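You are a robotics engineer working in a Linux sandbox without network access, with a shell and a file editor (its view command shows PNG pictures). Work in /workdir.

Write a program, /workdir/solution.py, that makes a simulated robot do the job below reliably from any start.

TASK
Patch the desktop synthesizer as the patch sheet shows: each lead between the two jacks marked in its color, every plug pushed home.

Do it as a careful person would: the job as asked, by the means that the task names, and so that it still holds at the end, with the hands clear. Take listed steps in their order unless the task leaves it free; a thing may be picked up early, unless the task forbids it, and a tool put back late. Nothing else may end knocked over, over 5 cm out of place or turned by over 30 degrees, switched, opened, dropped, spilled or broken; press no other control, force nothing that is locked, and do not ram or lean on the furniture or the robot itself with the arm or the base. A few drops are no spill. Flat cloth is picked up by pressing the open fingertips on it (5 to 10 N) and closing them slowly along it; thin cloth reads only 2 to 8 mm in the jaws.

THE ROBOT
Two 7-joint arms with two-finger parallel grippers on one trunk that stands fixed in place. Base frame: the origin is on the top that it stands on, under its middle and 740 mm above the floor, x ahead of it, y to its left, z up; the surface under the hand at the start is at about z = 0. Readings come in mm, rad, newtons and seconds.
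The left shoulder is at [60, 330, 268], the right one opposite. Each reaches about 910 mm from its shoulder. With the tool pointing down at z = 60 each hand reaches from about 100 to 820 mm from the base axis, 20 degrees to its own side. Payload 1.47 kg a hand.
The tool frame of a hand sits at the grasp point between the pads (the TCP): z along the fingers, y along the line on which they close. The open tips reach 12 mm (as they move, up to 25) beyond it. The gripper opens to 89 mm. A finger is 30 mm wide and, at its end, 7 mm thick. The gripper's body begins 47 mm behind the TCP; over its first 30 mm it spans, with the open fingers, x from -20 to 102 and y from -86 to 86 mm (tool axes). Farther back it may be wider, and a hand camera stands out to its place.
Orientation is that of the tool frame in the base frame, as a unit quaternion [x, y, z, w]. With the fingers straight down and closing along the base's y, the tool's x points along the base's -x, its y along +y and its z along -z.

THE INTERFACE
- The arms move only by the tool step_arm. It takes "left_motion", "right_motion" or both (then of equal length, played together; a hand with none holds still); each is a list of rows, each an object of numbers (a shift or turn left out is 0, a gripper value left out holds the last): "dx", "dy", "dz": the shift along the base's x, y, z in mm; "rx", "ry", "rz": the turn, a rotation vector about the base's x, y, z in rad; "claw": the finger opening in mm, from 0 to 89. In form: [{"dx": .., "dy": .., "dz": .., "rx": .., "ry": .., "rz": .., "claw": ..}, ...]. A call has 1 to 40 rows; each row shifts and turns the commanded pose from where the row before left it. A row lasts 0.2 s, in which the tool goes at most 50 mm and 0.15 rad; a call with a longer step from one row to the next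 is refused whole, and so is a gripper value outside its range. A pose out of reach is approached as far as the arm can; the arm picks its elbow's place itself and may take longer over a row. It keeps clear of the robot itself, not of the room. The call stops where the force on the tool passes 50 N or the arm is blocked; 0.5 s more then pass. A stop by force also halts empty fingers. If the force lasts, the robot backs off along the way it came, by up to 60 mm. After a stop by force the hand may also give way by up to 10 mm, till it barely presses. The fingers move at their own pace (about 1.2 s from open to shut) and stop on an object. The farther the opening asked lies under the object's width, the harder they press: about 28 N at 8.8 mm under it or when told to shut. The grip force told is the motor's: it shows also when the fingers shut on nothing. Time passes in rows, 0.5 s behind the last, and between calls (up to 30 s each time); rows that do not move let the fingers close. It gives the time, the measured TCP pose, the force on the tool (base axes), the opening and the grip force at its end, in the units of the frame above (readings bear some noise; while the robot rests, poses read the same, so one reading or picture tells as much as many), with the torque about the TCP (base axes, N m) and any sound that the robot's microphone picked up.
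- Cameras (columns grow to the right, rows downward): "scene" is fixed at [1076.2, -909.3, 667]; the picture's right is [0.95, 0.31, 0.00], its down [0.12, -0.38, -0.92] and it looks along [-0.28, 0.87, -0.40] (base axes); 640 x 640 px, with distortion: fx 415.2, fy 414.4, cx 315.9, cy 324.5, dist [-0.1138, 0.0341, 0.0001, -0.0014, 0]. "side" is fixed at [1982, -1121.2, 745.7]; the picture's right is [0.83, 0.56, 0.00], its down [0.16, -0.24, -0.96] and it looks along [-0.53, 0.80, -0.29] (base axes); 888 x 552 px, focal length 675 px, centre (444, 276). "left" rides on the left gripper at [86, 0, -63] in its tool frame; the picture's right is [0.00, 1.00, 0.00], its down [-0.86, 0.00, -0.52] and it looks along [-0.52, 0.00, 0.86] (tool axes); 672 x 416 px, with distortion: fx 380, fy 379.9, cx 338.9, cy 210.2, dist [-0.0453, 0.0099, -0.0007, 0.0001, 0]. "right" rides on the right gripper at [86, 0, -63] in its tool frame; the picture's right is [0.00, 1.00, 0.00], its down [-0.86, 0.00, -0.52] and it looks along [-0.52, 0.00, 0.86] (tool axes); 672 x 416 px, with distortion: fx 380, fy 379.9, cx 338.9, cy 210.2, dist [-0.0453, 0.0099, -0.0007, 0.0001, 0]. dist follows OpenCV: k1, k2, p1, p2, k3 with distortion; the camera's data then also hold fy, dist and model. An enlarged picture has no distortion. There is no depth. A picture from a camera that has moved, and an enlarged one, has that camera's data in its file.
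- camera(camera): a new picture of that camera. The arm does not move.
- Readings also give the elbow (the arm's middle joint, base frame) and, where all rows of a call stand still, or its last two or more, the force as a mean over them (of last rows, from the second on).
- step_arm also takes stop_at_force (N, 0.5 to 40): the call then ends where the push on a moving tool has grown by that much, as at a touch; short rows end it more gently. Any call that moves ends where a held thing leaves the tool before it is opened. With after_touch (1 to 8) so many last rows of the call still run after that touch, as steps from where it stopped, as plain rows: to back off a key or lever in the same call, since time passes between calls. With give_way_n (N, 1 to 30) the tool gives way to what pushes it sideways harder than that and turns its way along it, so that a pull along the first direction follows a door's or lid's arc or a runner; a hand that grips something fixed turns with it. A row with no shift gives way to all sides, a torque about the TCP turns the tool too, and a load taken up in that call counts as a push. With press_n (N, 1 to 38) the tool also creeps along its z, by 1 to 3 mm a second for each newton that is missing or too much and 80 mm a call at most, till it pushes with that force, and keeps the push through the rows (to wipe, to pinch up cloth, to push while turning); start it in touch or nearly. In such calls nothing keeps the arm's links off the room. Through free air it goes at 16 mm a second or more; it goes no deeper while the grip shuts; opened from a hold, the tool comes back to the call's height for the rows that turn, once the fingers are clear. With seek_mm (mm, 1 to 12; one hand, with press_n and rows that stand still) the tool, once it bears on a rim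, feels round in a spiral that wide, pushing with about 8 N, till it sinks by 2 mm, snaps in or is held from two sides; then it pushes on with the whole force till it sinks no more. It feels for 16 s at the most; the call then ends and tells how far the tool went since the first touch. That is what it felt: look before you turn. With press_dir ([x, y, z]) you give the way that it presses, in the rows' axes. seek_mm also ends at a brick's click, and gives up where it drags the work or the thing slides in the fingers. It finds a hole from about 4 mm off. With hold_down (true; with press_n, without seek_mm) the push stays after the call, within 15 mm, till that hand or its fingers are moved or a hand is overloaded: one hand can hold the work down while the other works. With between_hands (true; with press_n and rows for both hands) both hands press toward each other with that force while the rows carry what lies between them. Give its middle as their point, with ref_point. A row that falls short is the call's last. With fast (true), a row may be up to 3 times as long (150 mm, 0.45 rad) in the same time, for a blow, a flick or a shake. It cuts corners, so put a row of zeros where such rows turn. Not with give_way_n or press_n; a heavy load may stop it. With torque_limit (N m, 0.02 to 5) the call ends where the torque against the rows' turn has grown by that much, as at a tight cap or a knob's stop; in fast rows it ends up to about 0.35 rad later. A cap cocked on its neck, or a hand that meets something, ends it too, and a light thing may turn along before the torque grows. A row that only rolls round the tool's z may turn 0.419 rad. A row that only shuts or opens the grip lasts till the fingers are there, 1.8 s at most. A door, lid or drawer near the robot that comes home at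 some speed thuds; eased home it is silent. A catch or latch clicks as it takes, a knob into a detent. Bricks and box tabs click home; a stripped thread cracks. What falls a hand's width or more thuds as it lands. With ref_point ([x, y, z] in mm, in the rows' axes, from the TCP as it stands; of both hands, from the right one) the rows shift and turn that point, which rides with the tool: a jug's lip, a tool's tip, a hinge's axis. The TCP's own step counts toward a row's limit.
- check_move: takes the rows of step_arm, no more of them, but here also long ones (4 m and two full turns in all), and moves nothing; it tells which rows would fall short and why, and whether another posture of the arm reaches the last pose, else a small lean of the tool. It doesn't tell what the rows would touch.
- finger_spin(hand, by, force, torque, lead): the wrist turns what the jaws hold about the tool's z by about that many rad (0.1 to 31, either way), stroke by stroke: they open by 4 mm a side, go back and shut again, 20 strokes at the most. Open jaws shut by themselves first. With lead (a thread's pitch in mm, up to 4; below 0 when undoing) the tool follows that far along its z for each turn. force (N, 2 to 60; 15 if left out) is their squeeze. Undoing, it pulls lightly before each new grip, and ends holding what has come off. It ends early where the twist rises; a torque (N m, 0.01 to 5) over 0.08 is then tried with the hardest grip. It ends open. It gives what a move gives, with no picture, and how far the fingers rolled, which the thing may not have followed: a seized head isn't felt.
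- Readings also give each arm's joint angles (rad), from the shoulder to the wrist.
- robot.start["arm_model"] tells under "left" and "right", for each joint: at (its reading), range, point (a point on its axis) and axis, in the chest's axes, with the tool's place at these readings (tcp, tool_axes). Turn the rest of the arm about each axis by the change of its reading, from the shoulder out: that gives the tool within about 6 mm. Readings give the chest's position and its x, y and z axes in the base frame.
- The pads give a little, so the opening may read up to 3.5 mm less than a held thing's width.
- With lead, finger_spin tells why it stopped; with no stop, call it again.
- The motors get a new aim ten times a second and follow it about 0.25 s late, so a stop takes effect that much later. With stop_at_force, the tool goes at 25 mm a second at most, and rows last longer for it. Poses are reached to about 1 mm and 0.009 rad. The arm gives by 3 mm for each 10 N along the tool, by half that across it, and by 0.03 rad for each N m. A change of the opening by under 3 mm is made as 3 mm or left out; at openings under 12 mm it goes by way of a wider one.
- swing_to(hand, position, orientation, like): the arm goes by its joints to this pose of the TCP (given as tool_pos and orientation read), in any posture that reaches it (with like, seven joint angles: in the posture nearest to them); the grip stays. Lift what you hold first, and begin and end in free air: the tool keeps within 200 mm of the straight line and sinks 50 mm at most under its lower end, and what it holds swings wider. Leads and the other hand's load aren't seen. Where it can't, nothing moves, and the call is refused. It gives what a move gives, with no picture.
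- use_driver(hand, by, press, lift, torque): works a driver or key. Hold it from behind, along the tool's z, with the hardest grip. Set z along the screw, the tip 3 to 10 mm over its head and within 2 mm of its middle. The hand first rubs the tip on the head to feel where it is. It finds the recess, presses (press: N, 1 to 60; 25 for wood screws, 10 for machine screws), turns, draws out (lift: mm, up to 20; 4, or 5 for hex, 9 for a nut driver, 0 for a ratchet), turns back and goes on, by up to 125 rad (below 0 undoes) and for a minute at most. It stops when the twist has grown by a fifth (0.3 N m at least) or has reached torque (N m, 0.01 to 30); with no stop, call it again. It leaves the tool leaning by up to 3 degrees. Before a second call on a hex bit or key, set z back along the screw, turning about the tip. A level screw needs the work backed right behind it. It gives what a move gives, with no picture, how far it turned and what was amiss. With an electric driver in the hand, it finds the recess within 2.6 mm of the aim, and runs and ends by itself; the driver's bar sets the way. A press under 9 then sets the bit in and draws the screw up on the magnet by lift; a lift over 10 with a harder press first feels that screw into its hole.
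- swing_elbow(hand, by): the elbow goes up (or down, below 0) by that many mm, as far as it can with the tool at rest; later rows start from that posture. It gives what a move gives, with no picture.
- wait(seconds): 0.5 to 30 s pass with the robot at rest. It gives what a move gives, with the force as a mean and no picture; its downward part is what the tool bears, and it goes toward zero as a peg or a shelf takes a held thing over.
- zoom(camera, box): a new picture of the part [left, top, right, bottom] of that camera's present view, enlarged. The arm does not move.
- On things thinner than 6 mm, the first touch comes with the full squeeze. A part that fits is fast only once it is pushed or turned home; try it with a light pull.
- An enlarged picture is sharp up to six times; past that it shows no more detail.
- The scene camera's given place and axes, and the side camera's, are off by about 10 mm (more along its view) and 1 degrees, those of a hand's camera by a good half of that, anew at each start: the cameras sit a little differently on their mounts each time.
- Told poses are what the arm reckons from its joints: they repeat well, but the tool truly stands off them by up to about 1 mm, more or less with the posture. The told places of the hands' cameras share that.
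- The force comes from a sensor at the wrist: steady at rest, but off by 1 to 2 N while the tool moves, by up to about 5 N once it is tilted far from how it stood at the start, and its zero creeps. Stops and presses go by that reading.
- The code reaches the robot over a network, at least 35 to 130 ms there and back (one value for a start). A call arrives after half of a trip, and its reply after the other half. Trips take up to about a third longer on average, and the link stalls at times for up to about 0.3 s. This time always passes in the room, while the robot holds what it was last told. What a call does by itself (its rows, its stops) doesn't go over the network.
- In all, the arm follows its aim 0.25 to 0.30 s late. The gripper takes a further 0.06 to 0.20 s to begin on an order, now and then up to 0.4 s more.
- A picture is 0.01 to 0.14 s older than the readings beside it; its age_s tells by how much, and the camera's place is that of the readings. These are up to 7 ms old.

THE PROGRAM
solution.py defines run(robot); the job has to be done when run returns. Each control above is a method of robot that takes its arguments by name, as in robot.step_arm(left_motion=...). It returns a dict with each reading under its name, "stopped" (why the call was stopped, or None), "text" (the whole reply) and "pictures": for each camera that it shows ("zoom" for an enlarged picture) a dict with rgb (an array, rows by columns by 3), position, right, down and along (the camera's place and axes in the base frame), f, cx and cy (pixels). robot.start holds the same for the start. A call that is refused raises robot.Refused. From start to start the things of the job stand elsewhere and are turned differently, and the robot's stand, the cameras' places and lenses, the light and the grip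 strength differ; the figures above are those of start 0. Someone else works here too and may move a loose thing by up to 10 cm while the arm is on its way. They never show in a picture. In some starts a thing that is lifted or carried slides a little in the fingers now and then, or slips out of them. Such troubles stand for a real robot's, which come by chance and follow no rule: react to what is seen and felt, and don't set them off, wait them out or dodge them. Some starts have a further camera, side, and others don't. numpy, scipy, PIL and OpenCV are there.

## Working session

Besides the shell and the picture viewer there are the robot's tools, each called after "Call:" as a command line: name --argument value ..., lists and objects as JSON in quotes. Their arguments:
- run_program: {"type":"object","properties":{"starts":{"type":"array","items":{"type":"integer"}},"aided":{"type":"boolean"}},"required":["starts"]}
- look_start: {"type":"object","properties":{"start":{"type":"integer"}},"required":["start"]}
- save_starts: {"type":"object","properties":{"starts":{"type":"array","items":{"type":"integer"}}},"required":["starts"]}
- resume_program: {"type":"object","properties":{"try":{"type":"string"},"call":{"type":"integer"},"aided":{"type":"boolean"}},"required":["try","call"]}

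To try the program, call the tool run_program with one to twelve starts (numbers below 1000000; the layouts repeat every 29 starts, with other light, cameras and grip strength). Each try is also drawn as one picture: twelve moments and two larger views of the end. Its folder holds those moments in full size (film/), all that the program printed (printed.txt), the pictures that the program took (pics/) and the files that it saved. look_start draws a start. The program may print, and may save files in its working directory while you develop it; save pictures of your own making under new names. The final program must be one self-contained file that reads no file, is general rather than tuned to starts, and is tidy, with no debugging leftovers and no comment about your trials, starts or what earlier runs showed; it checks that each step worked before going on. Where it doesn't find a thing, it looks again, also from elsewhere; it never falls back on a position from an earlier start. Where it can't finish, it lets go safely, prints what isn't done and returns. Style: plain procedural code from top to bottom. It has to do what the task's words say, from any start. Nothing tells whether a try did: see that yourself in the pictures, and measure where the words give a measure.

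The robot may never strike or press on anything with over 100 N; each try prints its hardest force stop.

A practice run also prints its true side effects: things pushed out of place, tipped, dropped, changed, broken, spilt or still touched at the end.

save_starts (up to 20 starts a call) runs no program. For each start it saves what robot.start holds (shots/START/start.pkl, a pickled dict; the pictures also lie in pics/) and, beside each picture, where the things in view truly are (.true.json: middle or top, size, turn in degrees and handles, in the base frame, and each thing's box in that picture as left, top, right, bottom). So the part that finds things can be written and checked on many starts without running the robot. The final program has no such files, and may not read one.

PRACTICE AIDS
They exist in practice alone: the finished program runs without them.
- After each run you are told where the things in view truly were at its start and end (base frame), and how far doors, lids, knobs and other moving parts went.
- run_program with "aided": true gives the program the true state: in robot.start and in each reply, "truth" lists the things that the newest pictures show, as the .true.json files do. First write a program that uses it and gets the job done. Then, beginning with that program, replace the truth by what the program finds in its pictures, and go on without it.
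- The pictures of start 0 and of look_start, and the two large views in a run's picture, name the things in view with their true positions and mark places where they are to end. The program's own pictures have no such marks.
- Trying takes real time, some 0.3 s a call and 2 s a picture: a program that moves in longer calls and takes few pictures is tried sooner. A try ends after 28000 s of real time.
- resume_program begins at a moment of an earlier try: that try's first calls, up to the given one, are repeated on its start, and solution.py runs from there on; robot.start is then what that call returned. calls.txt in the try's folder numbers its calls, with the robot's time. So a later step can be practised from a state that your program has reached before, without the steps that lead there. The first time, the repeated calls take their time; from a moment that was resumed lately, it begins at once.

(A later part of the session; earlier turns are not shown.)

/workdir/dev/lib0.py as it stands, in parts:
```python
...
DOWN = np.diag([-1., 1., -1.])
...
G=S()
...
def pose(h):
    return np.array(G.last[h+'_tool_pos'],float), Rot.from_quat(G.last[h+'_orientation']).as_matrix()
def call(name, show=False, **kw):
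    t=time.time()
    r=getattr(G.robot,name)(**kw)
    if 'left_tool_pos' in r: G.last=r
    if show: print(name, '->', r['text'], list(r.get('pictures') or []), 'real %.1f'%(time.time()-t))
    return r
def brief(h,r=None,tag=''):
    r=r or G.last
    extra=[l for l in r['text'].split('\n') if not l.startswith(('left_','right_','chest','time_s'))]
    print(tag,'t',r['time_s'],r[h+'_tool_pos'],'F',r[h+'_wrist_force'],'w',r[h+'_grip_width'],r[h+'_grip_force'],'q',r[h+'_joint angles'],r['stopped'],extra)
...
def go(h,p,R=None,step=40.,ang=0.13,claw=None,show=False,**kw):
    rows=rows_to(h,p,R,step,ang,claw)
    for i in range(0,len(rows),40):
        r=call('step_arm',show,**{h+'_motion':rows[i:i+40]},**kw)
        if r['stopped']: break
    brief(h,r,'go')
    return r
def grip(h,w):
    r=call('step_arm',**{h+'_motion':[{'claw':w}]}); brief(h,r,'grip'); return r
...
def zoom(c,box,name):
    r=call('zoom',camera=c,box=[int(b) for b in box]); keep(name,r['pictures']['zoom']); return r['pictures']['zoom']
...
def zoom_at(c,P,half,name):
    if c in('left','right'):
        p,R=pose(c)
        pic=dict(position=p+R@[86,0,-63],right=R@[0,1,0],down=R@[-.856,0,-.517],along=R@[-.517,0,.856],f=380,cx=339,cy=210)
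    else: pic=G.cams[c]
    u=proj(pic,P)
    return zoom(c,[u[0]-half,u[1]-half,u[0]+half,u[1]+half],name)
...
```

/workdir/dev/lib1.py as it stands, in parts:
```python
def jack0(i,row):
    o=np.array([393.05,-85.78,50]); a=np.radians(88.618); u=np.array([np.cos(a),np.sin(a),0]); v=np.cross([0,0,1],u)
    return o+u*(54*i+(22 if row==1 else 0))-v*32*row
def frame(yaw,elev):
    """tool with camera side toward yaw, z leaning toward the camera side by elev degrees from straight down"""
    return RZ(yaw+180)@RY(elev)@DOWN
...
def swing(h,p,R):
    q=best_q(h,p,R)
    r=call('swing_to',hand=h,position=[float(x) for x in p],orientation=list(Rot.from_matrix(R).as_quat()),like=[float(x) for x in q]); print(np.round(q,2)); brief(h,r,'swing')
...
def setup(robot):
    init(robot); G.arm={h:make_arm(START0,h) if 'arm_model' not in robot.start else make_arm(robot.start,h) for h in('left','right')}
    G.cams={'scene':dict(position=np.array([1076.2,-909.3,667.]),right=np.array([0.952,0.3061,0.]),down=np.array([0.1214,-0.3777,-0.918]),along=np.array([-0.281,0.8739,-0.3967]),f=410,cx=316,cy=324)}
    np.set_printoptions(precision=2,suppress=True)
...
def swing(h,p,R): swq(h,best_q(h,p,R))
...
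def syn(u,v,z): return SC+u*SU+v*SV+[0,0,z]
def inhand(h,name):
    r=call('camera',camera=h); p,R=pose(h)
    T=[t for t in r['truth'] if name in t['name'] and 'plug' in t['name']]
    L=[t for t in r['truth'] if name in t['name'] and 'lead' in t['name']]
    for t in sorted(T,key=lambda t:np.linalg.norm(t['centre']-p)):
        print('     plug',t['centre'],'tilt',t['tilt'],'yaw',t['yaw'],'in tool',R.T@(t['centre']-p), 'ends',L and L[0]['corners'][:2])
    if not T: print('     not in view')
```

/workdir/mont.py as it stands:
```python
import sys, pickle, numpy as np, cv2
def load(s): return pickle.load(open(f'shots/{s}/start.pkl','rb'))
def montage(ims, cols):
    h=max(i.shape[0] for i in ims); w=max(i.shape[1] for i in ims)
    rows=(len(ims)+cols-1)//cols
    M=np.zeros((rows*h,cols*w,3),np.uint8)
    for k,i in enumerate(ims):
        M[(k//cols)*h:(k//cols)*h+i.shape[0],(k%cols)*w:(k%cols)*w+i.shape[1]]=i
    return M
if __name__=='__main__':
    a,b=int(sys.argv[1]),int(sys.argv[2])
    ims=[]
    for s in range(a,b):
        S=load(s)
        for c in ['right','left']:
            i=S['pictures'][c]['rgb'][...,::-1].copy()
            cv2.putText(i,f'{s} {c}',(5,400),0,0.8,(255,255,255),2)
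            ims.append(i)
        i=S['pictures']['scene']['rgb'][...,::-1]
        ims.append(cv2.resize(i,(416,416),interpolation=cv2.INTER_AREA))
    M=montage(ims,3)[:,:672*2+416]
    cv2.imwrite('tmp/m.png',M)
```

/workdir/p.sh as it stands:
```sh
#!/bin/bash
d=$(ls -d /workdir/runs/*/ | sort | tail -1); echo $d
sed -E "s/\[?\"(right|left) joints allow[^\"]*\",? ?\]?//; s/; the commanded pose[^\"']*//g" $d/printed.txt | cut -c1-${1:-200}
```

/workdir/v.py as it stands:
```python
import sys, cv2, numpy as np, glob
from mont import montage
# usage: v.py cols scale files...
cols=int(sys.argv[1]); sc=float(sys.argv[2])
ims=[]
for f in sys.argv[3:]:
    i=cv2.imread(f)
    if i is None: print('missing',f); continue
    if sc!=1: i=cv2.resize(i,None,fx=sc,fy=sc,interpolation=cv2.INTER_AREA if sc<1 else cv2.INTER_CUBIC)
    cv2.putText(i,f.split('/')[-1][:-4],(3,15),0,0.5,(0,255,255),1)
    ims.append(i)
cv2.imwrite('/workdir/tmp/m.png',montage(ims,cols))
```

```bash
cd /workdir; ls; ls dev runs; ./p.sh 130 | head -80
```

```text
dev
mont.py
p.sh
pics
runs
shots
solution.py
start0
tmp
v.py
dev:
e1.py
e2.py
e3.py
e4.py
e5.py
e6.py
e7.py
kin.py
lib0.py
lib1.py

runs:
003_start0
004_start0
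005_start0
006_start0
007_start0
008_start0
009_start0
010_start0
/workdir/runs/010_start0/
go [349.7, 550.5, 398.4] F [0.2, -0.1, 0.0] w 88.8 0.2  
===== orange 8 60 27
swq [628.7, -242.0, 237.1] F [-1.2, -0.1, -0.6] w 88.8 0.0  
go [627.6, -242.5, 52.9] F [-1.3, -0.3, -0.8] w 24.4 0.1  
go [627.8, -241.0, 37.8] F [-0.9, -0.1, -0.5] w 24.4 0.2  
grip [627.9, -241.3, 37.8] F [-1.1, 0.1, -0.9] w 11.2 18.2  
          plug [642.0, -240.0, 14.0] tilt 90 yaw -97.0 in tool [ 0.25 -1.22 27.67]
go [599.9, -241.6, 149.4] F [-1.1, -0.3, -0.5] w 11.2 18.5  
go [470.7, -242.0, 330.2] F [-0.9, 0.1, -0.8] w 11.2 18.7  
          plug [484.0, -241.0, 306.0] tilt 90 yaw -96.0 in tool [-0.64 -0.99 27.61]
go [562.3, -239.6, 354.4] F [-0.5, -0.4, -0.5] w 11.2 17.5  
go [563.9, -159.5, 143.8] F [0.1, 0.1, -0.1] w 11.2 18.7  
go [499.1, -39.9, 94.9] F [0.0, -0.1, -0.2] w 11.2 18.3  
          plug [499.0, -38.0, 67.0] tilt 60 yaw 179.0 in tool [-0.25 -1.9  27.9 ]
go [499.3, -37.6, 76.7] F [0.0, -0.1, 0.1] w 11.2 17.9  
          plug [499.0, -37.0, 49.0] tilt 60 yaw 179.0 in tool [-0.15 -0.65 27.7 ]
go [501.1, -37.3, 73.5] F [1.1, -0.4, 5.2] w 11.2 18.2  
          plug [500.0, -36.0, 46.0] tilt 60 yaw 179.0 in tool [-1.35 -1.11 27.5 ]
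go [502.3, -39.4, 65.1] F [8.5, 1.2, 1.4] w 11.2 16.5  
          plug [500.0, -39.0, 34.0] tilt 44 yaw 179.0 in tool [-2.31 -0.28 31.1 ]
go [502.0, -39.5, 59.3] F [10.6, -0.6, 3.3] w 11.2 15.5  
          plug [500.0, -39.0, 30.0] tilt 44 yaw 179.0 in tool [-2.19 -0.38 29.29]
go [501.8, -38.7, 53.4] F [13.5, -0.9, 4.0] w 11.2 16.0  
          plug [500.0, -38.0, 24.0] tilt 42 yaw 179.0 in tool [-2.   -0.64 29.39]
go [499.6, -38.8, 51.9] F [16.5, -1.2, 1.2] w 11.2 17.2  
          plug [497.0, -38.0, 22.0] tilt 34 yaw 179.0 in tool [-2.86 -0.8  29.88]
go [500.1, -36.4, 53.5] F [-0.2, -0.3, 0.1] w 11.2 16.5  
          plug [497.0, -35.0, 23.0] tilt 28 yaw 179.0 in tool [-2.33 -1.47 30.56]
grip [500.3, -36.5, 53.5] F [-0.1, -0.3, 0.1] w 11.2 27.7  
          plug [497.0, -35.0, 23.0] tilt 28 yaw 179.0 in tool [-2.6  -1.56 30.56]
go [512.6, -38.6, 125.0] F [0.0, -0.1, -0.3] w 11.2 28.3  
          plug [509.0, -37.0, 94.0] tilt 29 yaw 179.0 in tool [-3.38 -1.47 31.03]
go [581.8, 72.5, 303.7] F [0.1, -0.2, -0.2] w 11.2 27.9  
go [584.5, 104.5, 258.6] F [0.0, -0.1, 0.5] w 11.2 27.2  
grip [584.4, 104.4, 258.2] F [-0.1, -0.1, 0.1] w 30.0 0.1  ['heard: thud']
go [583.7, 107.0, 257.3] F [0.1, -0.1, 0.1] w 30.0 0.2  
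go [599.5, -100.3, 299.6] F [-0.3, -0.2, 0.0] w 30.0 0.1  
===== green 10.3 60 27
swq [627.6, -209.7, 237.3] F [-1.2, -0.2, -0.4] w 30.0 0.1  
go [628.7, -209.4, 52.5] F [-1.0, -0.4, -0.6] w 24.1 0.0  
go [627.9, -210.8, 37.5] F [-1.2, -0.1, -0.3] w 24.1 0.1  
grip [628.2, -210.6, 37.8] F [-0.7, -0.1, -0.1] w 11.2 2.5  
          plug [640.0, -210.0, 14.0] tilt 90 yaw -87.0 in tool [-1.69 -0.74 26.51]
go [600.4, -208.9, 149.2] F [-0.9, -0.3, -0.9] w 11.2 2.5  
go [469.7, -210.8, 329.7] F [-0.9, -0.7, -1.2] w 11.2 2.5  
          plug [482.0, -210.0, 306.0] tilt 90 yaw -70.0 in tool [-1.25 -0.93 26.67]
go [561.9, -239.7, 356.0] F [0.2, -0.4, -0.2] w 11.2 2.8  
go [564.2, -158.9, 143.3] F [0.2, -0.3, -0.3] w 11.2 2.5  
go [499.6, -39.8, 94.7] F [0.5, -0.2, 0.6] w 11.2 2.8  
          plug [496.0, -38.0, 68.0] tilt 60 yaw 178.0 in tool [-3.7  -1.54 26.7 ]
go [498.5, -38.2, 76.8] F [0.3, -0.2, -0.5] w 11.2 2.4  
          plug [496.0, -37.0, 50.0] tilt 60 yaw 179.0 in tool [-2.64 -1.19 26.79]
go [499.5, -37.8, 70.5] F [1.0, -0.4, 0.2] w 11.2 2.1  
          plug [496.0, -37.0, 42.0] tilt 44 yaw 178.0 in tool [-3.41 -0.83 28.51]
go [499.4, -38.4, 64.1] F [0.7, -0.4, -0.3] w 11.2 2.8  
          plug [495.0, -37.0, 35.0] tilt 27 yaw 178.0 in tool [-4.48 -1.15 29.1 ]
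go [498.4, -38.4, 58.0] F [0.2, -0.3, -0.3] w 11.2 3.0  
          plug [493.0, -37.0, 28.0] tilt 19 yaw 179.0 in tool [-5.32 -1.42 30.01]
go [499.7, -38.1, 53.0] F [0.1, -0.1, -0.3] w 11.2 2.8  
          plug [495.0, -37.0, 23.0] tilt 20 yaw 179.0 in tool [-4.84 -0.76 29.99]
go [498.3, -38.5, 52.8] F [0.2, -0.3, -0.1] w 11.2 2.4  
          plug [493.0, -37.0, 23.0] tilt 19 yaw 179.0 in tool [-5.21 -1.56 29.81]
go [512.3, -38.7, 59.3] F [0.1, -0.4, -0.3] w 11.2 2.4  
          plug [507.0, -37.0, 29.0] tilt 20 yaw 179.0 in tool [-5.58 -1.64 30.25]
grip [512.1, -38.3, 59.0] F [0.2, -0.4, -0.2] w 11.2 22.6  
          plug [507.0, -37.0, 29.0] tilt 20 yaw 179.0 in tool [-5.31 -1.06 29.97]
go [513.1, -38.7, 122.9] F [0.2, -0.4, -0.2] w 11.2 23.1  
          plug [508.0, -37.0, 93.0] tilt 19 yaw 179.0 in tool [-5.08 -1.58 29.91]
go [581.8, 72.3, 305.4] F [0.0, -0.6, -0.8] w 11.2 22.9  
go [583.9, 103.8, 258.4] F [0.2, -0.4, -0.5] w 11.2 22.6  
grip [583.9, 103.8, 258.5] F [0.2, -0.1, -0.3] w 30.0 0.1  ['heard: thud']
go [583.5, 104.9, 258.0] F [0.1, -0.2, -0.5] w 30.0 0.0  
go [599.8, -99.5, 299.9] F [-0.5, -0.2, -0.3] w 30.0 0.0  
===== red 8 90 27
swq [639.4, -177.6, 232.8] F [0.2, -0.7, -0.6] w 30.0 0.1  
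go [639.8, -177.8, 48.7] F [0.1, 0.1, -0.6] w 24.1 0.0  
go [640.1, -177.8, 34.7] F [0.4, -1.2, 2.7] w 24.1 0.1  
grip [639.0, -177.3, 33.2] F [0.1, -0.2, -0.1] w 11.2 16.3  
          plug [642.0, -176.0, 14.0] tilt 90 yaw 90.0 in tool [ 3.04 -1.22 19.2 ]
```

```bash
cd /workdir; cat dev/lib0.py dev/kin.py dev/lib1.py dev/e7.py
```

```text
import time, pickle
import numpy as np, cv2
from scipy.spatial.transform import Rotation as Rot

DOWN = np.diag([-1., 1., -1.])
def rot(v): return Rot.from_rotvec(v).as_matrix()
def RZ(a): return rot([0,0,np.radians(a)])
def RY(a): return rot([0,np.radians(a),0])
def RX(a): return rot([np.radians(a),0,0])
class S: pass
G=S()
def init(robot):
    G.robot=robot; G.last=robot.start; G.n=0
def pose(h):
    return np.array(G.last[h+'_tool_pos'],float), Rot.from_quat(G.last[h+'_orientation']).as_matrix()
def call(name, show=False, **kw):
    t=time.time()
    r=getattr(G.robot,name)(**kw)
    if 'left_tool_pos' in r: G.last=r
    if show: print(name, '->', r['text'], list(r.get('pictures') or []), 'real %.1f'%(time.time()-t))
    return r
def brief(h,r=None,tag=''):
    r=r or G.last
    extra=[l for l in r['text'].split('\n') if not l.startswith(('left_','right_','chest','time_s'))]
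    print(tag,'t',r['time_s'],r[h+'_tool_pos'],'F',r[h+'_wrist_force'],'w',r[h+'_grip_width'],r[h+'_grip_force'],'q',r[h+'_joint angles'],r['stopped'],extra)
def rows_to(h,p,R=None,step=40.,ang=0.13,claw=None):
    p0,R0=pose(h)
    d=np.array(p,float)-p0
    w=Rot.from_matrix(R@R0.T).as_rotvec() if R is not None else np.zeros(3)
    n=int(max(1,np.ceil(np.linalg.norm(d)/step),np.ceil(np.linalg.norm(w)/ang)))
    row=dict(zip(['dx','dy','dz','rx','ry','rz'],[float(x) for x in np.r_[d,w]/n]))
    if claw is not None: row['claw']=claw
    return [dict(row) for _ in range(n)]
def go(h,p,R=None,step=40.,ang=0.13,claw=None,show=False,**kw):
    rows=rows_to(h,p,R,step,ang,claw)
    for i in range(0,len(rows),40):
        r=call('step_arm',show,**{h+'_motion':rows[i:i+40]},**kw)
        if r['stopped']: break
    brief(h,r,'go')
    return r
def grip(h,w):
    r=call('step_arm',**{h+'_motion':[{'claw':w}]}); brief(h,r,'grip'); return r
def keep(name,pic,h=None):
    pic=dict(pic); pic['state']={k:v for k,v in G.last.items() if k not in('pictures','scene','left','right','side','zoom')}
    pickle.dump(pic,open(name+'.pkl','wb'))
    cv2.imwrite(name+'.png',pic['rgb'][...,::-1])
def snap(c,name):
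    r=call('camera',camera=c); keep(name,r['pictures'][c]); return r['pictures'][c]
def zoom(c,box,name):
    r=call('zoom',camera=c,box=[int(b) for b in box]); keep(name,r['pictures']['zoom']); return r['pictures']['zoom']
def proj(pic,P):
    d=np.array(P,float)-pic['position']
    return np.array([pic['cx']+pic['f']*(d@pic['right'])/(d@pic['along']), pic['cy']+pic['f']*(d@pic['down'])/(d@pic['along'])])
def zoom_at(c,P,half,name):
    if c in('left','right'):
        p,R=pose(c)
        pic=dict(position=p+R@[86,0,-63],right=R@[0,1,0],down=R@[-.856,0,-.517],along=R@[-.517,0,.856],f=380,cx=339,cy=210)
    else: pic=G.cams[c]
    u=proj(pic,P)
    return zoom(c,[u[0]-half,u[1]-half,u[0]+half,u[1]+half],name)
def look_pose(cam_pos, target, up_hint):
    """tool pose whose camera is at cam_pos looking at target; picture-down near -up_hint"""
    a=np.array(target,float)-cam_pos; a/=np.linalg.norm(a)
    d=-np.array(up_hint,float); d=d-(d@a)*a; d/=np.linalg.norm(d)
    r=np.cross(d,a)
    C=np.c_[r,d,a]; Ct=np.array([[0,1,0],[-.856,0,-.517],[-.517,0,.856]]).T
    R=C@Ct.T; R=Rot.from_matrix(R).as_matrix()
    return np.array(cam_pos,float)-R@[86,0,-63],R
def truth(name):
    for t in G.truth:
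        if name in t['name']: print('   T',{k:v for k,v in t.items() if k!='box'})
import numpy as np
from scipy.spatial.transform import Rotation as Rot
def skew(a): return np.array([[0,-a[2],a[1]],[a[2],0,-a[0]],[-a[1],a[0],0.]])
def make_arm(start,h):
    m=start['arm_model'][h]
    C=np.array(start['chest axes'],float).T; c=np.array(start['chest position'],float)
    ax=np.array(m['axis'])@C.T; ax/=np.linalg.norm(ax,axis=1)[:,None]
    K=np.array([skew(a) for a in ax])
    return dict(at=np.array(m['at']),lim=np.array(m['range']),pt=np.array(m['point'])@C.T+c,ax=ax,K=K,K2=K@K,
                tcp=C@m['tcp']+c,R=Rot.from_matrix(C@np.array(m['tool_axes']).T).as_matrix())
def fk(A,q):
    q=np.atleast_2d(q); n=len(q); d=q-A['at']
    R=np.tile(np.eye(3),(n,1,1)); t=np.zeros((n,3)); P=np.empty((n,7,3)); X=np.empty((n,7,3))
    for j in range(7):
        P[:,j]=R@A['pt'][j]+t; X[:,j]=R@A['ax'][j]
        R=R@(np.eye(3)+np.sin(d[:,j])[:,None,None]*A['K'][j]+(1-np.cos(d[:,j]))[:,None,None]*A['K2'][j])
        t=P[:,j]-R@A['pt'][j]
    return R@A['tcp']+t,R@A['R'],P,X
def ik(A,q,p,R,it=30,step=0.35):
    q=np.array(np.atleast_2d(q),float)
    for _ in range(it):
        p0,R0,P,X=fk(A,q)
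        e=np.c_[(p-p0)/300,Rot.from_matrix(R@R0.transpose(0,2,1)).as_rotvec()]
        J=np.concatenate([np.cross(X,p0[:,None]-P)/300,X],2).transpose(0,2,1)
        dq=(J.transpose(0,2,1)@np.linalg.solve(J@J.transpose(0,2,1)+1e-4*np.eye(6),e[...,None]))[...,0]
        dq*=np.minimum(1,step/(np.abs(dq).max(1)+1e-9))[:,None]
        q=np.clip(q+dq,A['lim'][:,0],A['lim'][:,1])
    return q,np.abs(e).max(1)
def jack0(i,row):
    o=np.array([393.05,-85.78,50]); a=np.radians(88.618); u=np.array([np.cos(a),np.sin(a),0]); v=np.cross([0,0,1],u)
    return o+u*(54*i+(22 if row==1 else 0))-v*32*row
def frame(yaw,elev):
    """tool with camera side toward yaw, z leaning toward the camera side by elev degrees from straight down"""
    return RZ(yaw+180)@RY(elev)@DOWN
def best_q(h,p,R,n=60):
    A=G.arm[h]; rng=np.random.default_rng(0)
    q=rng.uniform([-2,-.8,-1,0.8,-2,-1,-3],[2,1,1,2.8,2,2.5,3],(n,7))
    q,e=ik(A,q,np.array(p,float),R,40)
    _,_,P,_=fk(A,q)
    c=e*1e4-P[:,3,2]/300+(q[:,[0,2,4,6]]**2).sum(1)*.05
    return q[c.argmin()]
def swing(h,p,R):
    q=best_q(h,p,R)
    r=call('swing_to',hand=h,position=[float(x) for x in p],orientation=list(Rot.from_matrix(R).as_quat()),like=[float(x) for x in q]); print(np.round(q,2)); brief(h,r,'swing')
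def tr(name,c='scene'):
    r=call('camera',camera=c); G.truth=r.get('truth',[]); truth(name)
def setup(robot):
    init(robot); G.arm={h:make_arm(START0,h) if 'arm_model' not in robot.start else make_arm(robot.start,h) for h in('left','right')}
    G.cams={'scene':dict(position=np.array([1076.2,-909.3,667.]),right=np.array([0.952,0.3061,0.]),down=np.array([0.1214,-0.3777,-0.918]),along=np.array([-0.281,0.8739,-0.3967]),f=410,cx=316,cy=324)}
    np.set_printoptions(precision=2,suppress=True)
START0={'arm_model': {'left': {'at': [0.86446, -0.30596, -0.20595, 1.9888, -0.06231, 1.45351, -2.46545], 'range': [[-3.05433, 3.05433], [-2.02458, 2.05949], [-3.05433, 3.05433], [-0.05236, 3.15905], [-3.05433, 3.05433], [-1.65806, 3.10669], [-3.05433, 3.05433]], 'point': [[60.0, 330.0, 0.0], [60.0, 330.0, 0.0], [2.7, 397.1, 279.4], [42.7, 366.8, 294.9], [318.3, 152.3, 331.4], [318.3, 152.3, 331.4], [377.6, 104.9, 234.4]], 'axis': [[0.0, 0.0, -1.0], [0.7607, 0.6491, 0.0], [0.1955, -0.2291, -0.9536], [0.618, 0.7837, -0.0616], [-0.7753, 0.6206, 0.1177], [0.6249, 0.7807, 0.0001], [0.0004, -0.0005, 1.0]], 'slides': [False, False, False, False, False, False, False], 'tcp': [377.6, 105.0, 84.6], 'tool_axes': [[-1.0, -0.001, 0.0004], [-0.001, 1.0, 0.0005], [-0.0004, 0.0005, -1.0]]}, 'right': {'at': [1.07373, -0.61174, -0.42726, 2.1848, -0.24138, 1.52594, -2.41501], 'range': [[-3.05433, 3.05433], [-2.02458, 2.05949], [-3.05433, 3.05433], [-0.05236, 3.15905], [-3.05433, 3.05433], [-1.65806, 3.10669], [-3.05433, 3.05433]], 'point': [[60.0, -330.0, 0.0], [60.0, -330.0, 0.0], [-20.2, -477.9, 239.9], [17.5, -453.9, 267.4], [287.8, -237.8, 327.3], [287.8, -237.8, 327.3], [344.6, -187.3, 230.3]], 'axis': [[0.0, 0.0, 1.0], [-0.879, 0.4768, 0.0], [-0.2738, -0.5047, 0.8187], [-0.6382, 0.7322, 0.238], [0.7459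, 0.6646, -0.0446], [-0.6653, 0.7466, -0.0008], [0.0008, -0.0004, -1.0]], 'slides': [False, False, False, False, False, False, False], 'tcp': [344.7, -187.4, 80.5], 'tool_axes': [[-1.0, -0.0012, -0.0008], [-0.0012, 1.0, -0.0004], [0.0008, -0.0004, -1.0]]}}, 'chest axes': [[1.0, 0.0, 0.0], [0.0, 1.0, 0.0], [0.0, 0.0, 1.0]], 'chest position': [-0.0, -0.0, 268.1]}
def swq(h,q,depth=0):
    q=np.array(q,float); p,R,_,_=fk(G.arm[h],q)
    try:
        r=call('swing_to',hand=h,position=[float(x) for x in p[0]],orientation=list(Rot.from_matrix(R[0]).as_quat()),like=[float(x) for x in q]); brief(h,r,'swq')
    except G.robot.Refused as e:
        print('refused',e,q)
        if depth>2: return
        swq(h,(q+G.last[h+'_joint angles'])/2,depth+1); swq(h,q,depth+1)
def swing(h,p,R): swq(h,best_q(h,p,R))
SU=np.array([np.cos(np.radians(88.618)),np.sin(np.radians(88.618)),0]); SV=np.cross([0,0,1],SU); SC=jack0(0,0)+200*SU-8*SV; SC[2]=0
def syn(u,v,z): return SC+u*SU+v*SV+[0,0,z]
def inhand(h,name):
    r=call('camera',camera=h); p,R=pose(h)
    T=[t for t in r['truth'] if name in t['name'] and 'plug' in t['name']]
    L=[t for t in r['truth'] if name in t['name'] and 'lead' in t['name']]
    for t in sorted(T,key=lambda t:np.linalg.norm(t['centre']-p)):
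        print('     plug',t['centre'],'tilt',t['tilt'],'yaw',t['yaw'],'in tool',R.T@(t['centre']-p), 'ends',L and L[0]['corners'][:2])
    if not T: print('     not in view')
def brief(h,r=None,tag=''):
    r=r or G.last
    extra=[l for l in r['text'].split('\n') if not l.startswith(('left','right','chest','time_s','stop'))]
    print(tag,r[h+'_tool_pos'],'F',r[h+'_wrist_force'],'w',r[h+'_grip_width'],r[h+'_grip_force'],(r['stopped'] or '')[:60],extra or '')
def inhand(h,name,both=False):
    r=call('camera',camera=h); p,R=pose(h)
    T=[t for t in r['truth'] if name in t['name'] and 'plug' in t['name']]
    for t in sorted(T,key=lambda t:np.linalg.norm(t['centre']-p))[:1+both]:
        print('          plug',t['centre'],'tilt',t['tilt'],'yaw',t['yaw'],'in tool',R.T@(t['centre']-p))
    if not T: print('     not in view')
def run(robot):
    setup(robot); h='right'
    go('left',[450,350,350],DOWN)
    for n,(name,c,w,e,s) in enumerate([('orange',[642,-241.8],8,60,27),('green',[642,-209.8],10.3,60,27),('red',[643,-177.8],8,90,27)]):
        print('=====',name,w,e,s)
        R=frame(0,90-e)
        g=np.array([-15+4.7/np.cos(np.radians(e)),0,24.4]) if e<90 else np.array([-3,0,19.8])
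        Gp=np.array([c[0]+20.5-s,c[1],13.5])
        swing(h,Gp+[0,0,200]-R@g,R)
        go(h,Gp+[0,0,15]-R@g,R,claw=24)
        go(h,Gp-R@g,R,step=8)
        grip(h,w); inhand(h,name)
        go(h,[600,c[1],150]); go(h,[470,c[1],330]); inhand(h,name)
        R=frame(-1.4,0); u=-150+n*0; g=np.array([-15,0,24.4])
        go(h,syn(u-200,-150,330)-R@g,R)
        go(h,syn(u-120,-150,120)-R@g,R)
        go(h,syn(u,-82,70)-R@g,R); inhand(h,name)
        k=1
        for v,z in [(-82,52),(-82,46),(-82,40),(-82,34),(-82,28),(-81,28)]:
            go(h,syn(u,v,z)-R@g,R,step=3); inhand(h,name)
            if k in(1,3,5): zoom_at('scene',syn(-150,-92,50),25,'a%d%d'%(n,k))
            k+=1
        go(h,syn(u,-95,35)-R@g,R,step=5); inhand(h,name)
        grip(h,0); inhand(h,name)
        go(h,syn(u,-95,100)-R@g,R); inhand(h,name)
        zoom(h,[240,200,440,380],'a%d9'%n)
        go(h,[600,100,350]); go(h,[600,250,60]);  grip(h,30); go(h,[600,250,250]); go(h,[600,-100,300])
```

View /workdir/start0/pics/000_scene.png

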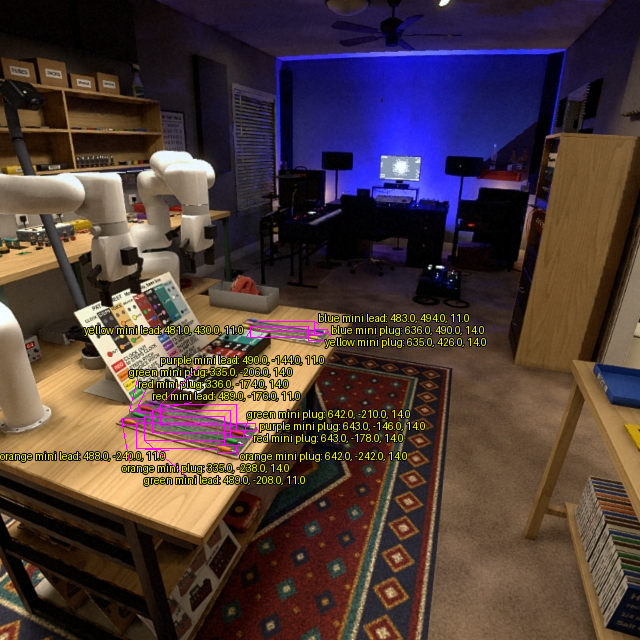

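```bash
cd /workdir; ./p.sh 130 | tail -n +80 | head -40; ls runs/010_start0; python3 v.py 4 0.5 runs/010_start0/a0?.png runs/010_start0/a1?.png
```

```text
          plug [642.0, -176.0, 14.0] tilt 90 yaw 90.0 in tool [ 3.04 -1.22 19.2 ]
go [600.4, -178.1, 149.8] F [0.3, -0.2, -0.3] w 11.2 15.6  
go [469.6, -178.0, 329.6] F [0.2, -0.1, -0.5] w 11.2 15.7  
          plug [472.0, -177.0, 310.0] tilt 90 yaw 90.0 in tool [ 2.4  -0.92 19.6 ]
go [562.8, -240.3, 354.8] F [0.0, -0.4, -0.3] w 11.2 16.6  
go [564.2, -159.8, 145.5] F [0.3, -0.3, -0.2] w 11.2 16.2  
go [499.7, -38.5, 93.7] F [-0.2, -0.2, -0.2] w 11.2 16.3  
          plug [502.0, -38.0, 74.0] tilt 90 yaw -4.0 in tool [ 2.17 -0.63 19.71]
go [499.3, -38.4, 76.5] F [0.2, 0.1, -0.2] w 11.2 16.2  
          plug [501.0, -37.0, 57.0] tilt 90 yaw 135.0 in tool [ 1.79 -1.4  19.49]
go [499.0, -38.2, 69.9] F [0.2, -0.1, 0.2] w 11.2 16.2  
          plug [501.0, -37.0, 50.0] tilt 90 yaw -6.0 in tool [ 1.84 -1.34 19.91]
go [499.0, -38.6, 65.3] F [-0.4, 0.0, 1.7] w 11.2 15.9  
          plug [501.0, -38.0, 45.0] tilt 90 yaw 108.0 in tool [ 2.03 -0.6  20.3 ]
go [499.2, -37.4, 60.2] F [-2.6, -0.4, 5.5] w 11.2 15.8  
          plug [501.0, -37.0, 41.0] tilt 90 yaw 134.0 in tool [ 1.91 -0.4  19.19]
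go [499.8, -37.9, 52.9] F [-1.9, -0.5, 6.2] w 11.2 16.7  
          plug [502.0, -37.0, 34.0] tilt 81 yaw 173.0 in tool [ 2.14 -0.91 18.91]
go [499.7, -38.3, 52.5] F [0.7, 0.5, 5.2] w 11.2 16.3  
          plug [502.0, -37.0, 34.0] tilt 79 yaw 173.0 in tool [ 2.12 -1.28 18.52]
go [510.2, -40.1, 56.2] F [-0.2, -0.2, 0.0] w 11.2 16.3  
          plug [513.0, -39.0, 38.0] tilt 78 yaw 176.0 in tool [ 2.76 -1.34 18.19]
grip [510.0, -39.9, 56.3] F [-0.1, -0.2, -0.2] w 11.2 28.1  
          plug [513.0, -39.0, 38.0] tilt 78 yaw 176.0 in tool [ 2.97 -1.15 18.29]
go [512.2, -38.5, 124.0] F [-0.1, -0.3, -1.1] w 11.2 27.9  
          plug [515.0, -37.0, 106.0] tilt 78 yaw 175.0 in tool [ 2.91 -1.63 17.97]
go [582.7, 72.4, 305.4] F [-0.5, 0.0, -1.5] w 11.2 28.0  
go [584.0, 100.6, 263.6] F [-0.4, -0.2, -0.6] w 11.2 27.8  
grip [584.0, 100.5, 263.9] F [0.0, -0.2, -0.3] w 30.0 0.1  ['heard: thud']
go [583.3, 102.3, 264.1] F [-0.1, -0.3, -0.3] w 30.0 0.1  
go [599.4, -99.6, 299.5] F [-0.2, 0.0, -0.6] w 30.0 0.1  
a01.pkl
a01.png
a03.pkl
a03.png
a05.pkl
a05.png
a09.pkl
a09.png
a11.pkl
a11.png
a13.pkl
a13.png
a15.pkl
a15.png
a19.pkl
a19.png
a21.pkl
a21.png
a23.pkl
a23.png
a25.pkl
a25.png
a29.pkl
a29.png
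calls.txt
film
film.png
pics
printed.txt
solution.py
```

View /workdir/tmp/m.png

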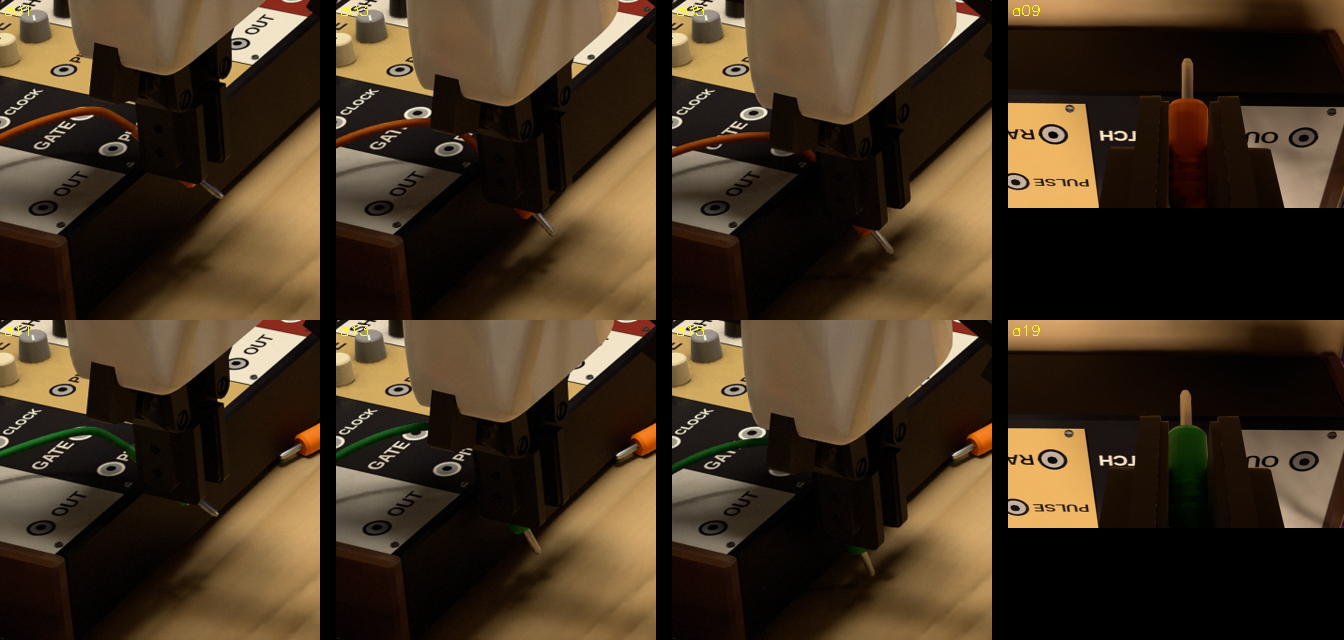

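```bash
cd /workdir; cat > dev/e8.py <<'EOF'
def tipin(h,name):
    out=[]
    r=call('camera',camera=h); p,R=pose(h)
    T=[t for t in r['truth'] if name in t['name'] and 'plug' in t['name']]
    t=sorted(T,key=lambda t:np.linalg.norm(t['centre']-p))[0]
    print('          plug',t['centre'],'tilt',t['tilt'],'yaw',t['yaw'],'in tool',R.T@(t['centre']-p))
    return R.T@(t['centre']-p),t
def rel(h,d,n=1,**kw):
    r=call('step_arm',**{h+'_motion':[dict(dx=d[0]/n,dy=d[1]/n,dz=d[2]/n)]*n},**kw); brief(h,r,'rel'); return r
def run(robot):
    setup(robot); h='right'
    go('left',[450,350,350],DOWN)
    name,c,w,e,s='orange',[642,-241.8],10.3,60,27
    R=frame(0,90-e)
    g=np.array([-15+4.7/np.cos(np.radians(e))-1,0,24.4])
    Gp=np.array([c[0]+20.5-s,c[1],13.5])
    swing(h,Gp+[0,0,200]-R@g,R)
    go(h,Gp+[0,0,15]-R@g,R,claw=24)
    go(h,Gp-R@g,R,step=8)
    grip(h,w); inhand(h,name)
    go(h,[600,c[1],150]); go(h,[470,c[1],330]); inhand(h,name)
    R=frame(-1.4,0); u=-150; g=np.array([-15,0,24.4])
    go(h,syn(u-200,-150,330)-R@g,R)
    go(h,syn(u-120,-150,120)-R@g,R)
    go(h,syn(u,-82,70)-R@g,R); inhand(h,name)
    go(h,syn(u,-82,34)-R@g,R,step=6); inhand(h,name)
    go(h,syn(u,-95,40)-R@g,R,step=5)
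    grip(h,0)
    go(h,syn(u,-95,100)-R@g,R)
    c,t=tipin(h,name); a=t['tilt']
    tip=c+20.5*np.array([np.sin(np.radians(a)),0,np.cos(np.radians(a))])
    R=frame(-1.4,-a); J=jack0(1,2)
    go(h,J+[0,0,20]-R@tip,R); go(h,J+[0,0,5]-R@tip,R,step=5)
    c,t=tipin(h,name); print('jack',J)
    zoom(h,[240,200,440,380],'a0'); zoom_at('scene',J+[0,0,20],25,'b0')
    for k in range(9):
        rel(h,[0,0,-2.5]); c,t=tipin(h,name)
        if abs(G.last[h+'_wrist_force'][2])>35: break
    zoom(h,[240,200,440,380],'a1'); zoom_at('scene',J+[0,0,20],25,'b1')
    r=call('step_arm',True,right_motion=[{}]*10,press_n=25,press_dir=[0,0,-1]); tipin(h,name)
    zoom(h,[240,200,440,380],'a2'); zoom_at('scene',J+[0,0,20],25,'b2')
    grip(h,22); tipin(h,name)
    rel(h,[0,0,60],3); tipin(h,name)
    zoom_at('scene',J+[0,0,20],25,'b3');zoom_at('scene',J+[0,0,20],70,'b4')
EOF
cat dev/lib0.py dev/kin.py dev/lib1.py dev/e8.py > solution.py
```

```text
(no output)
```

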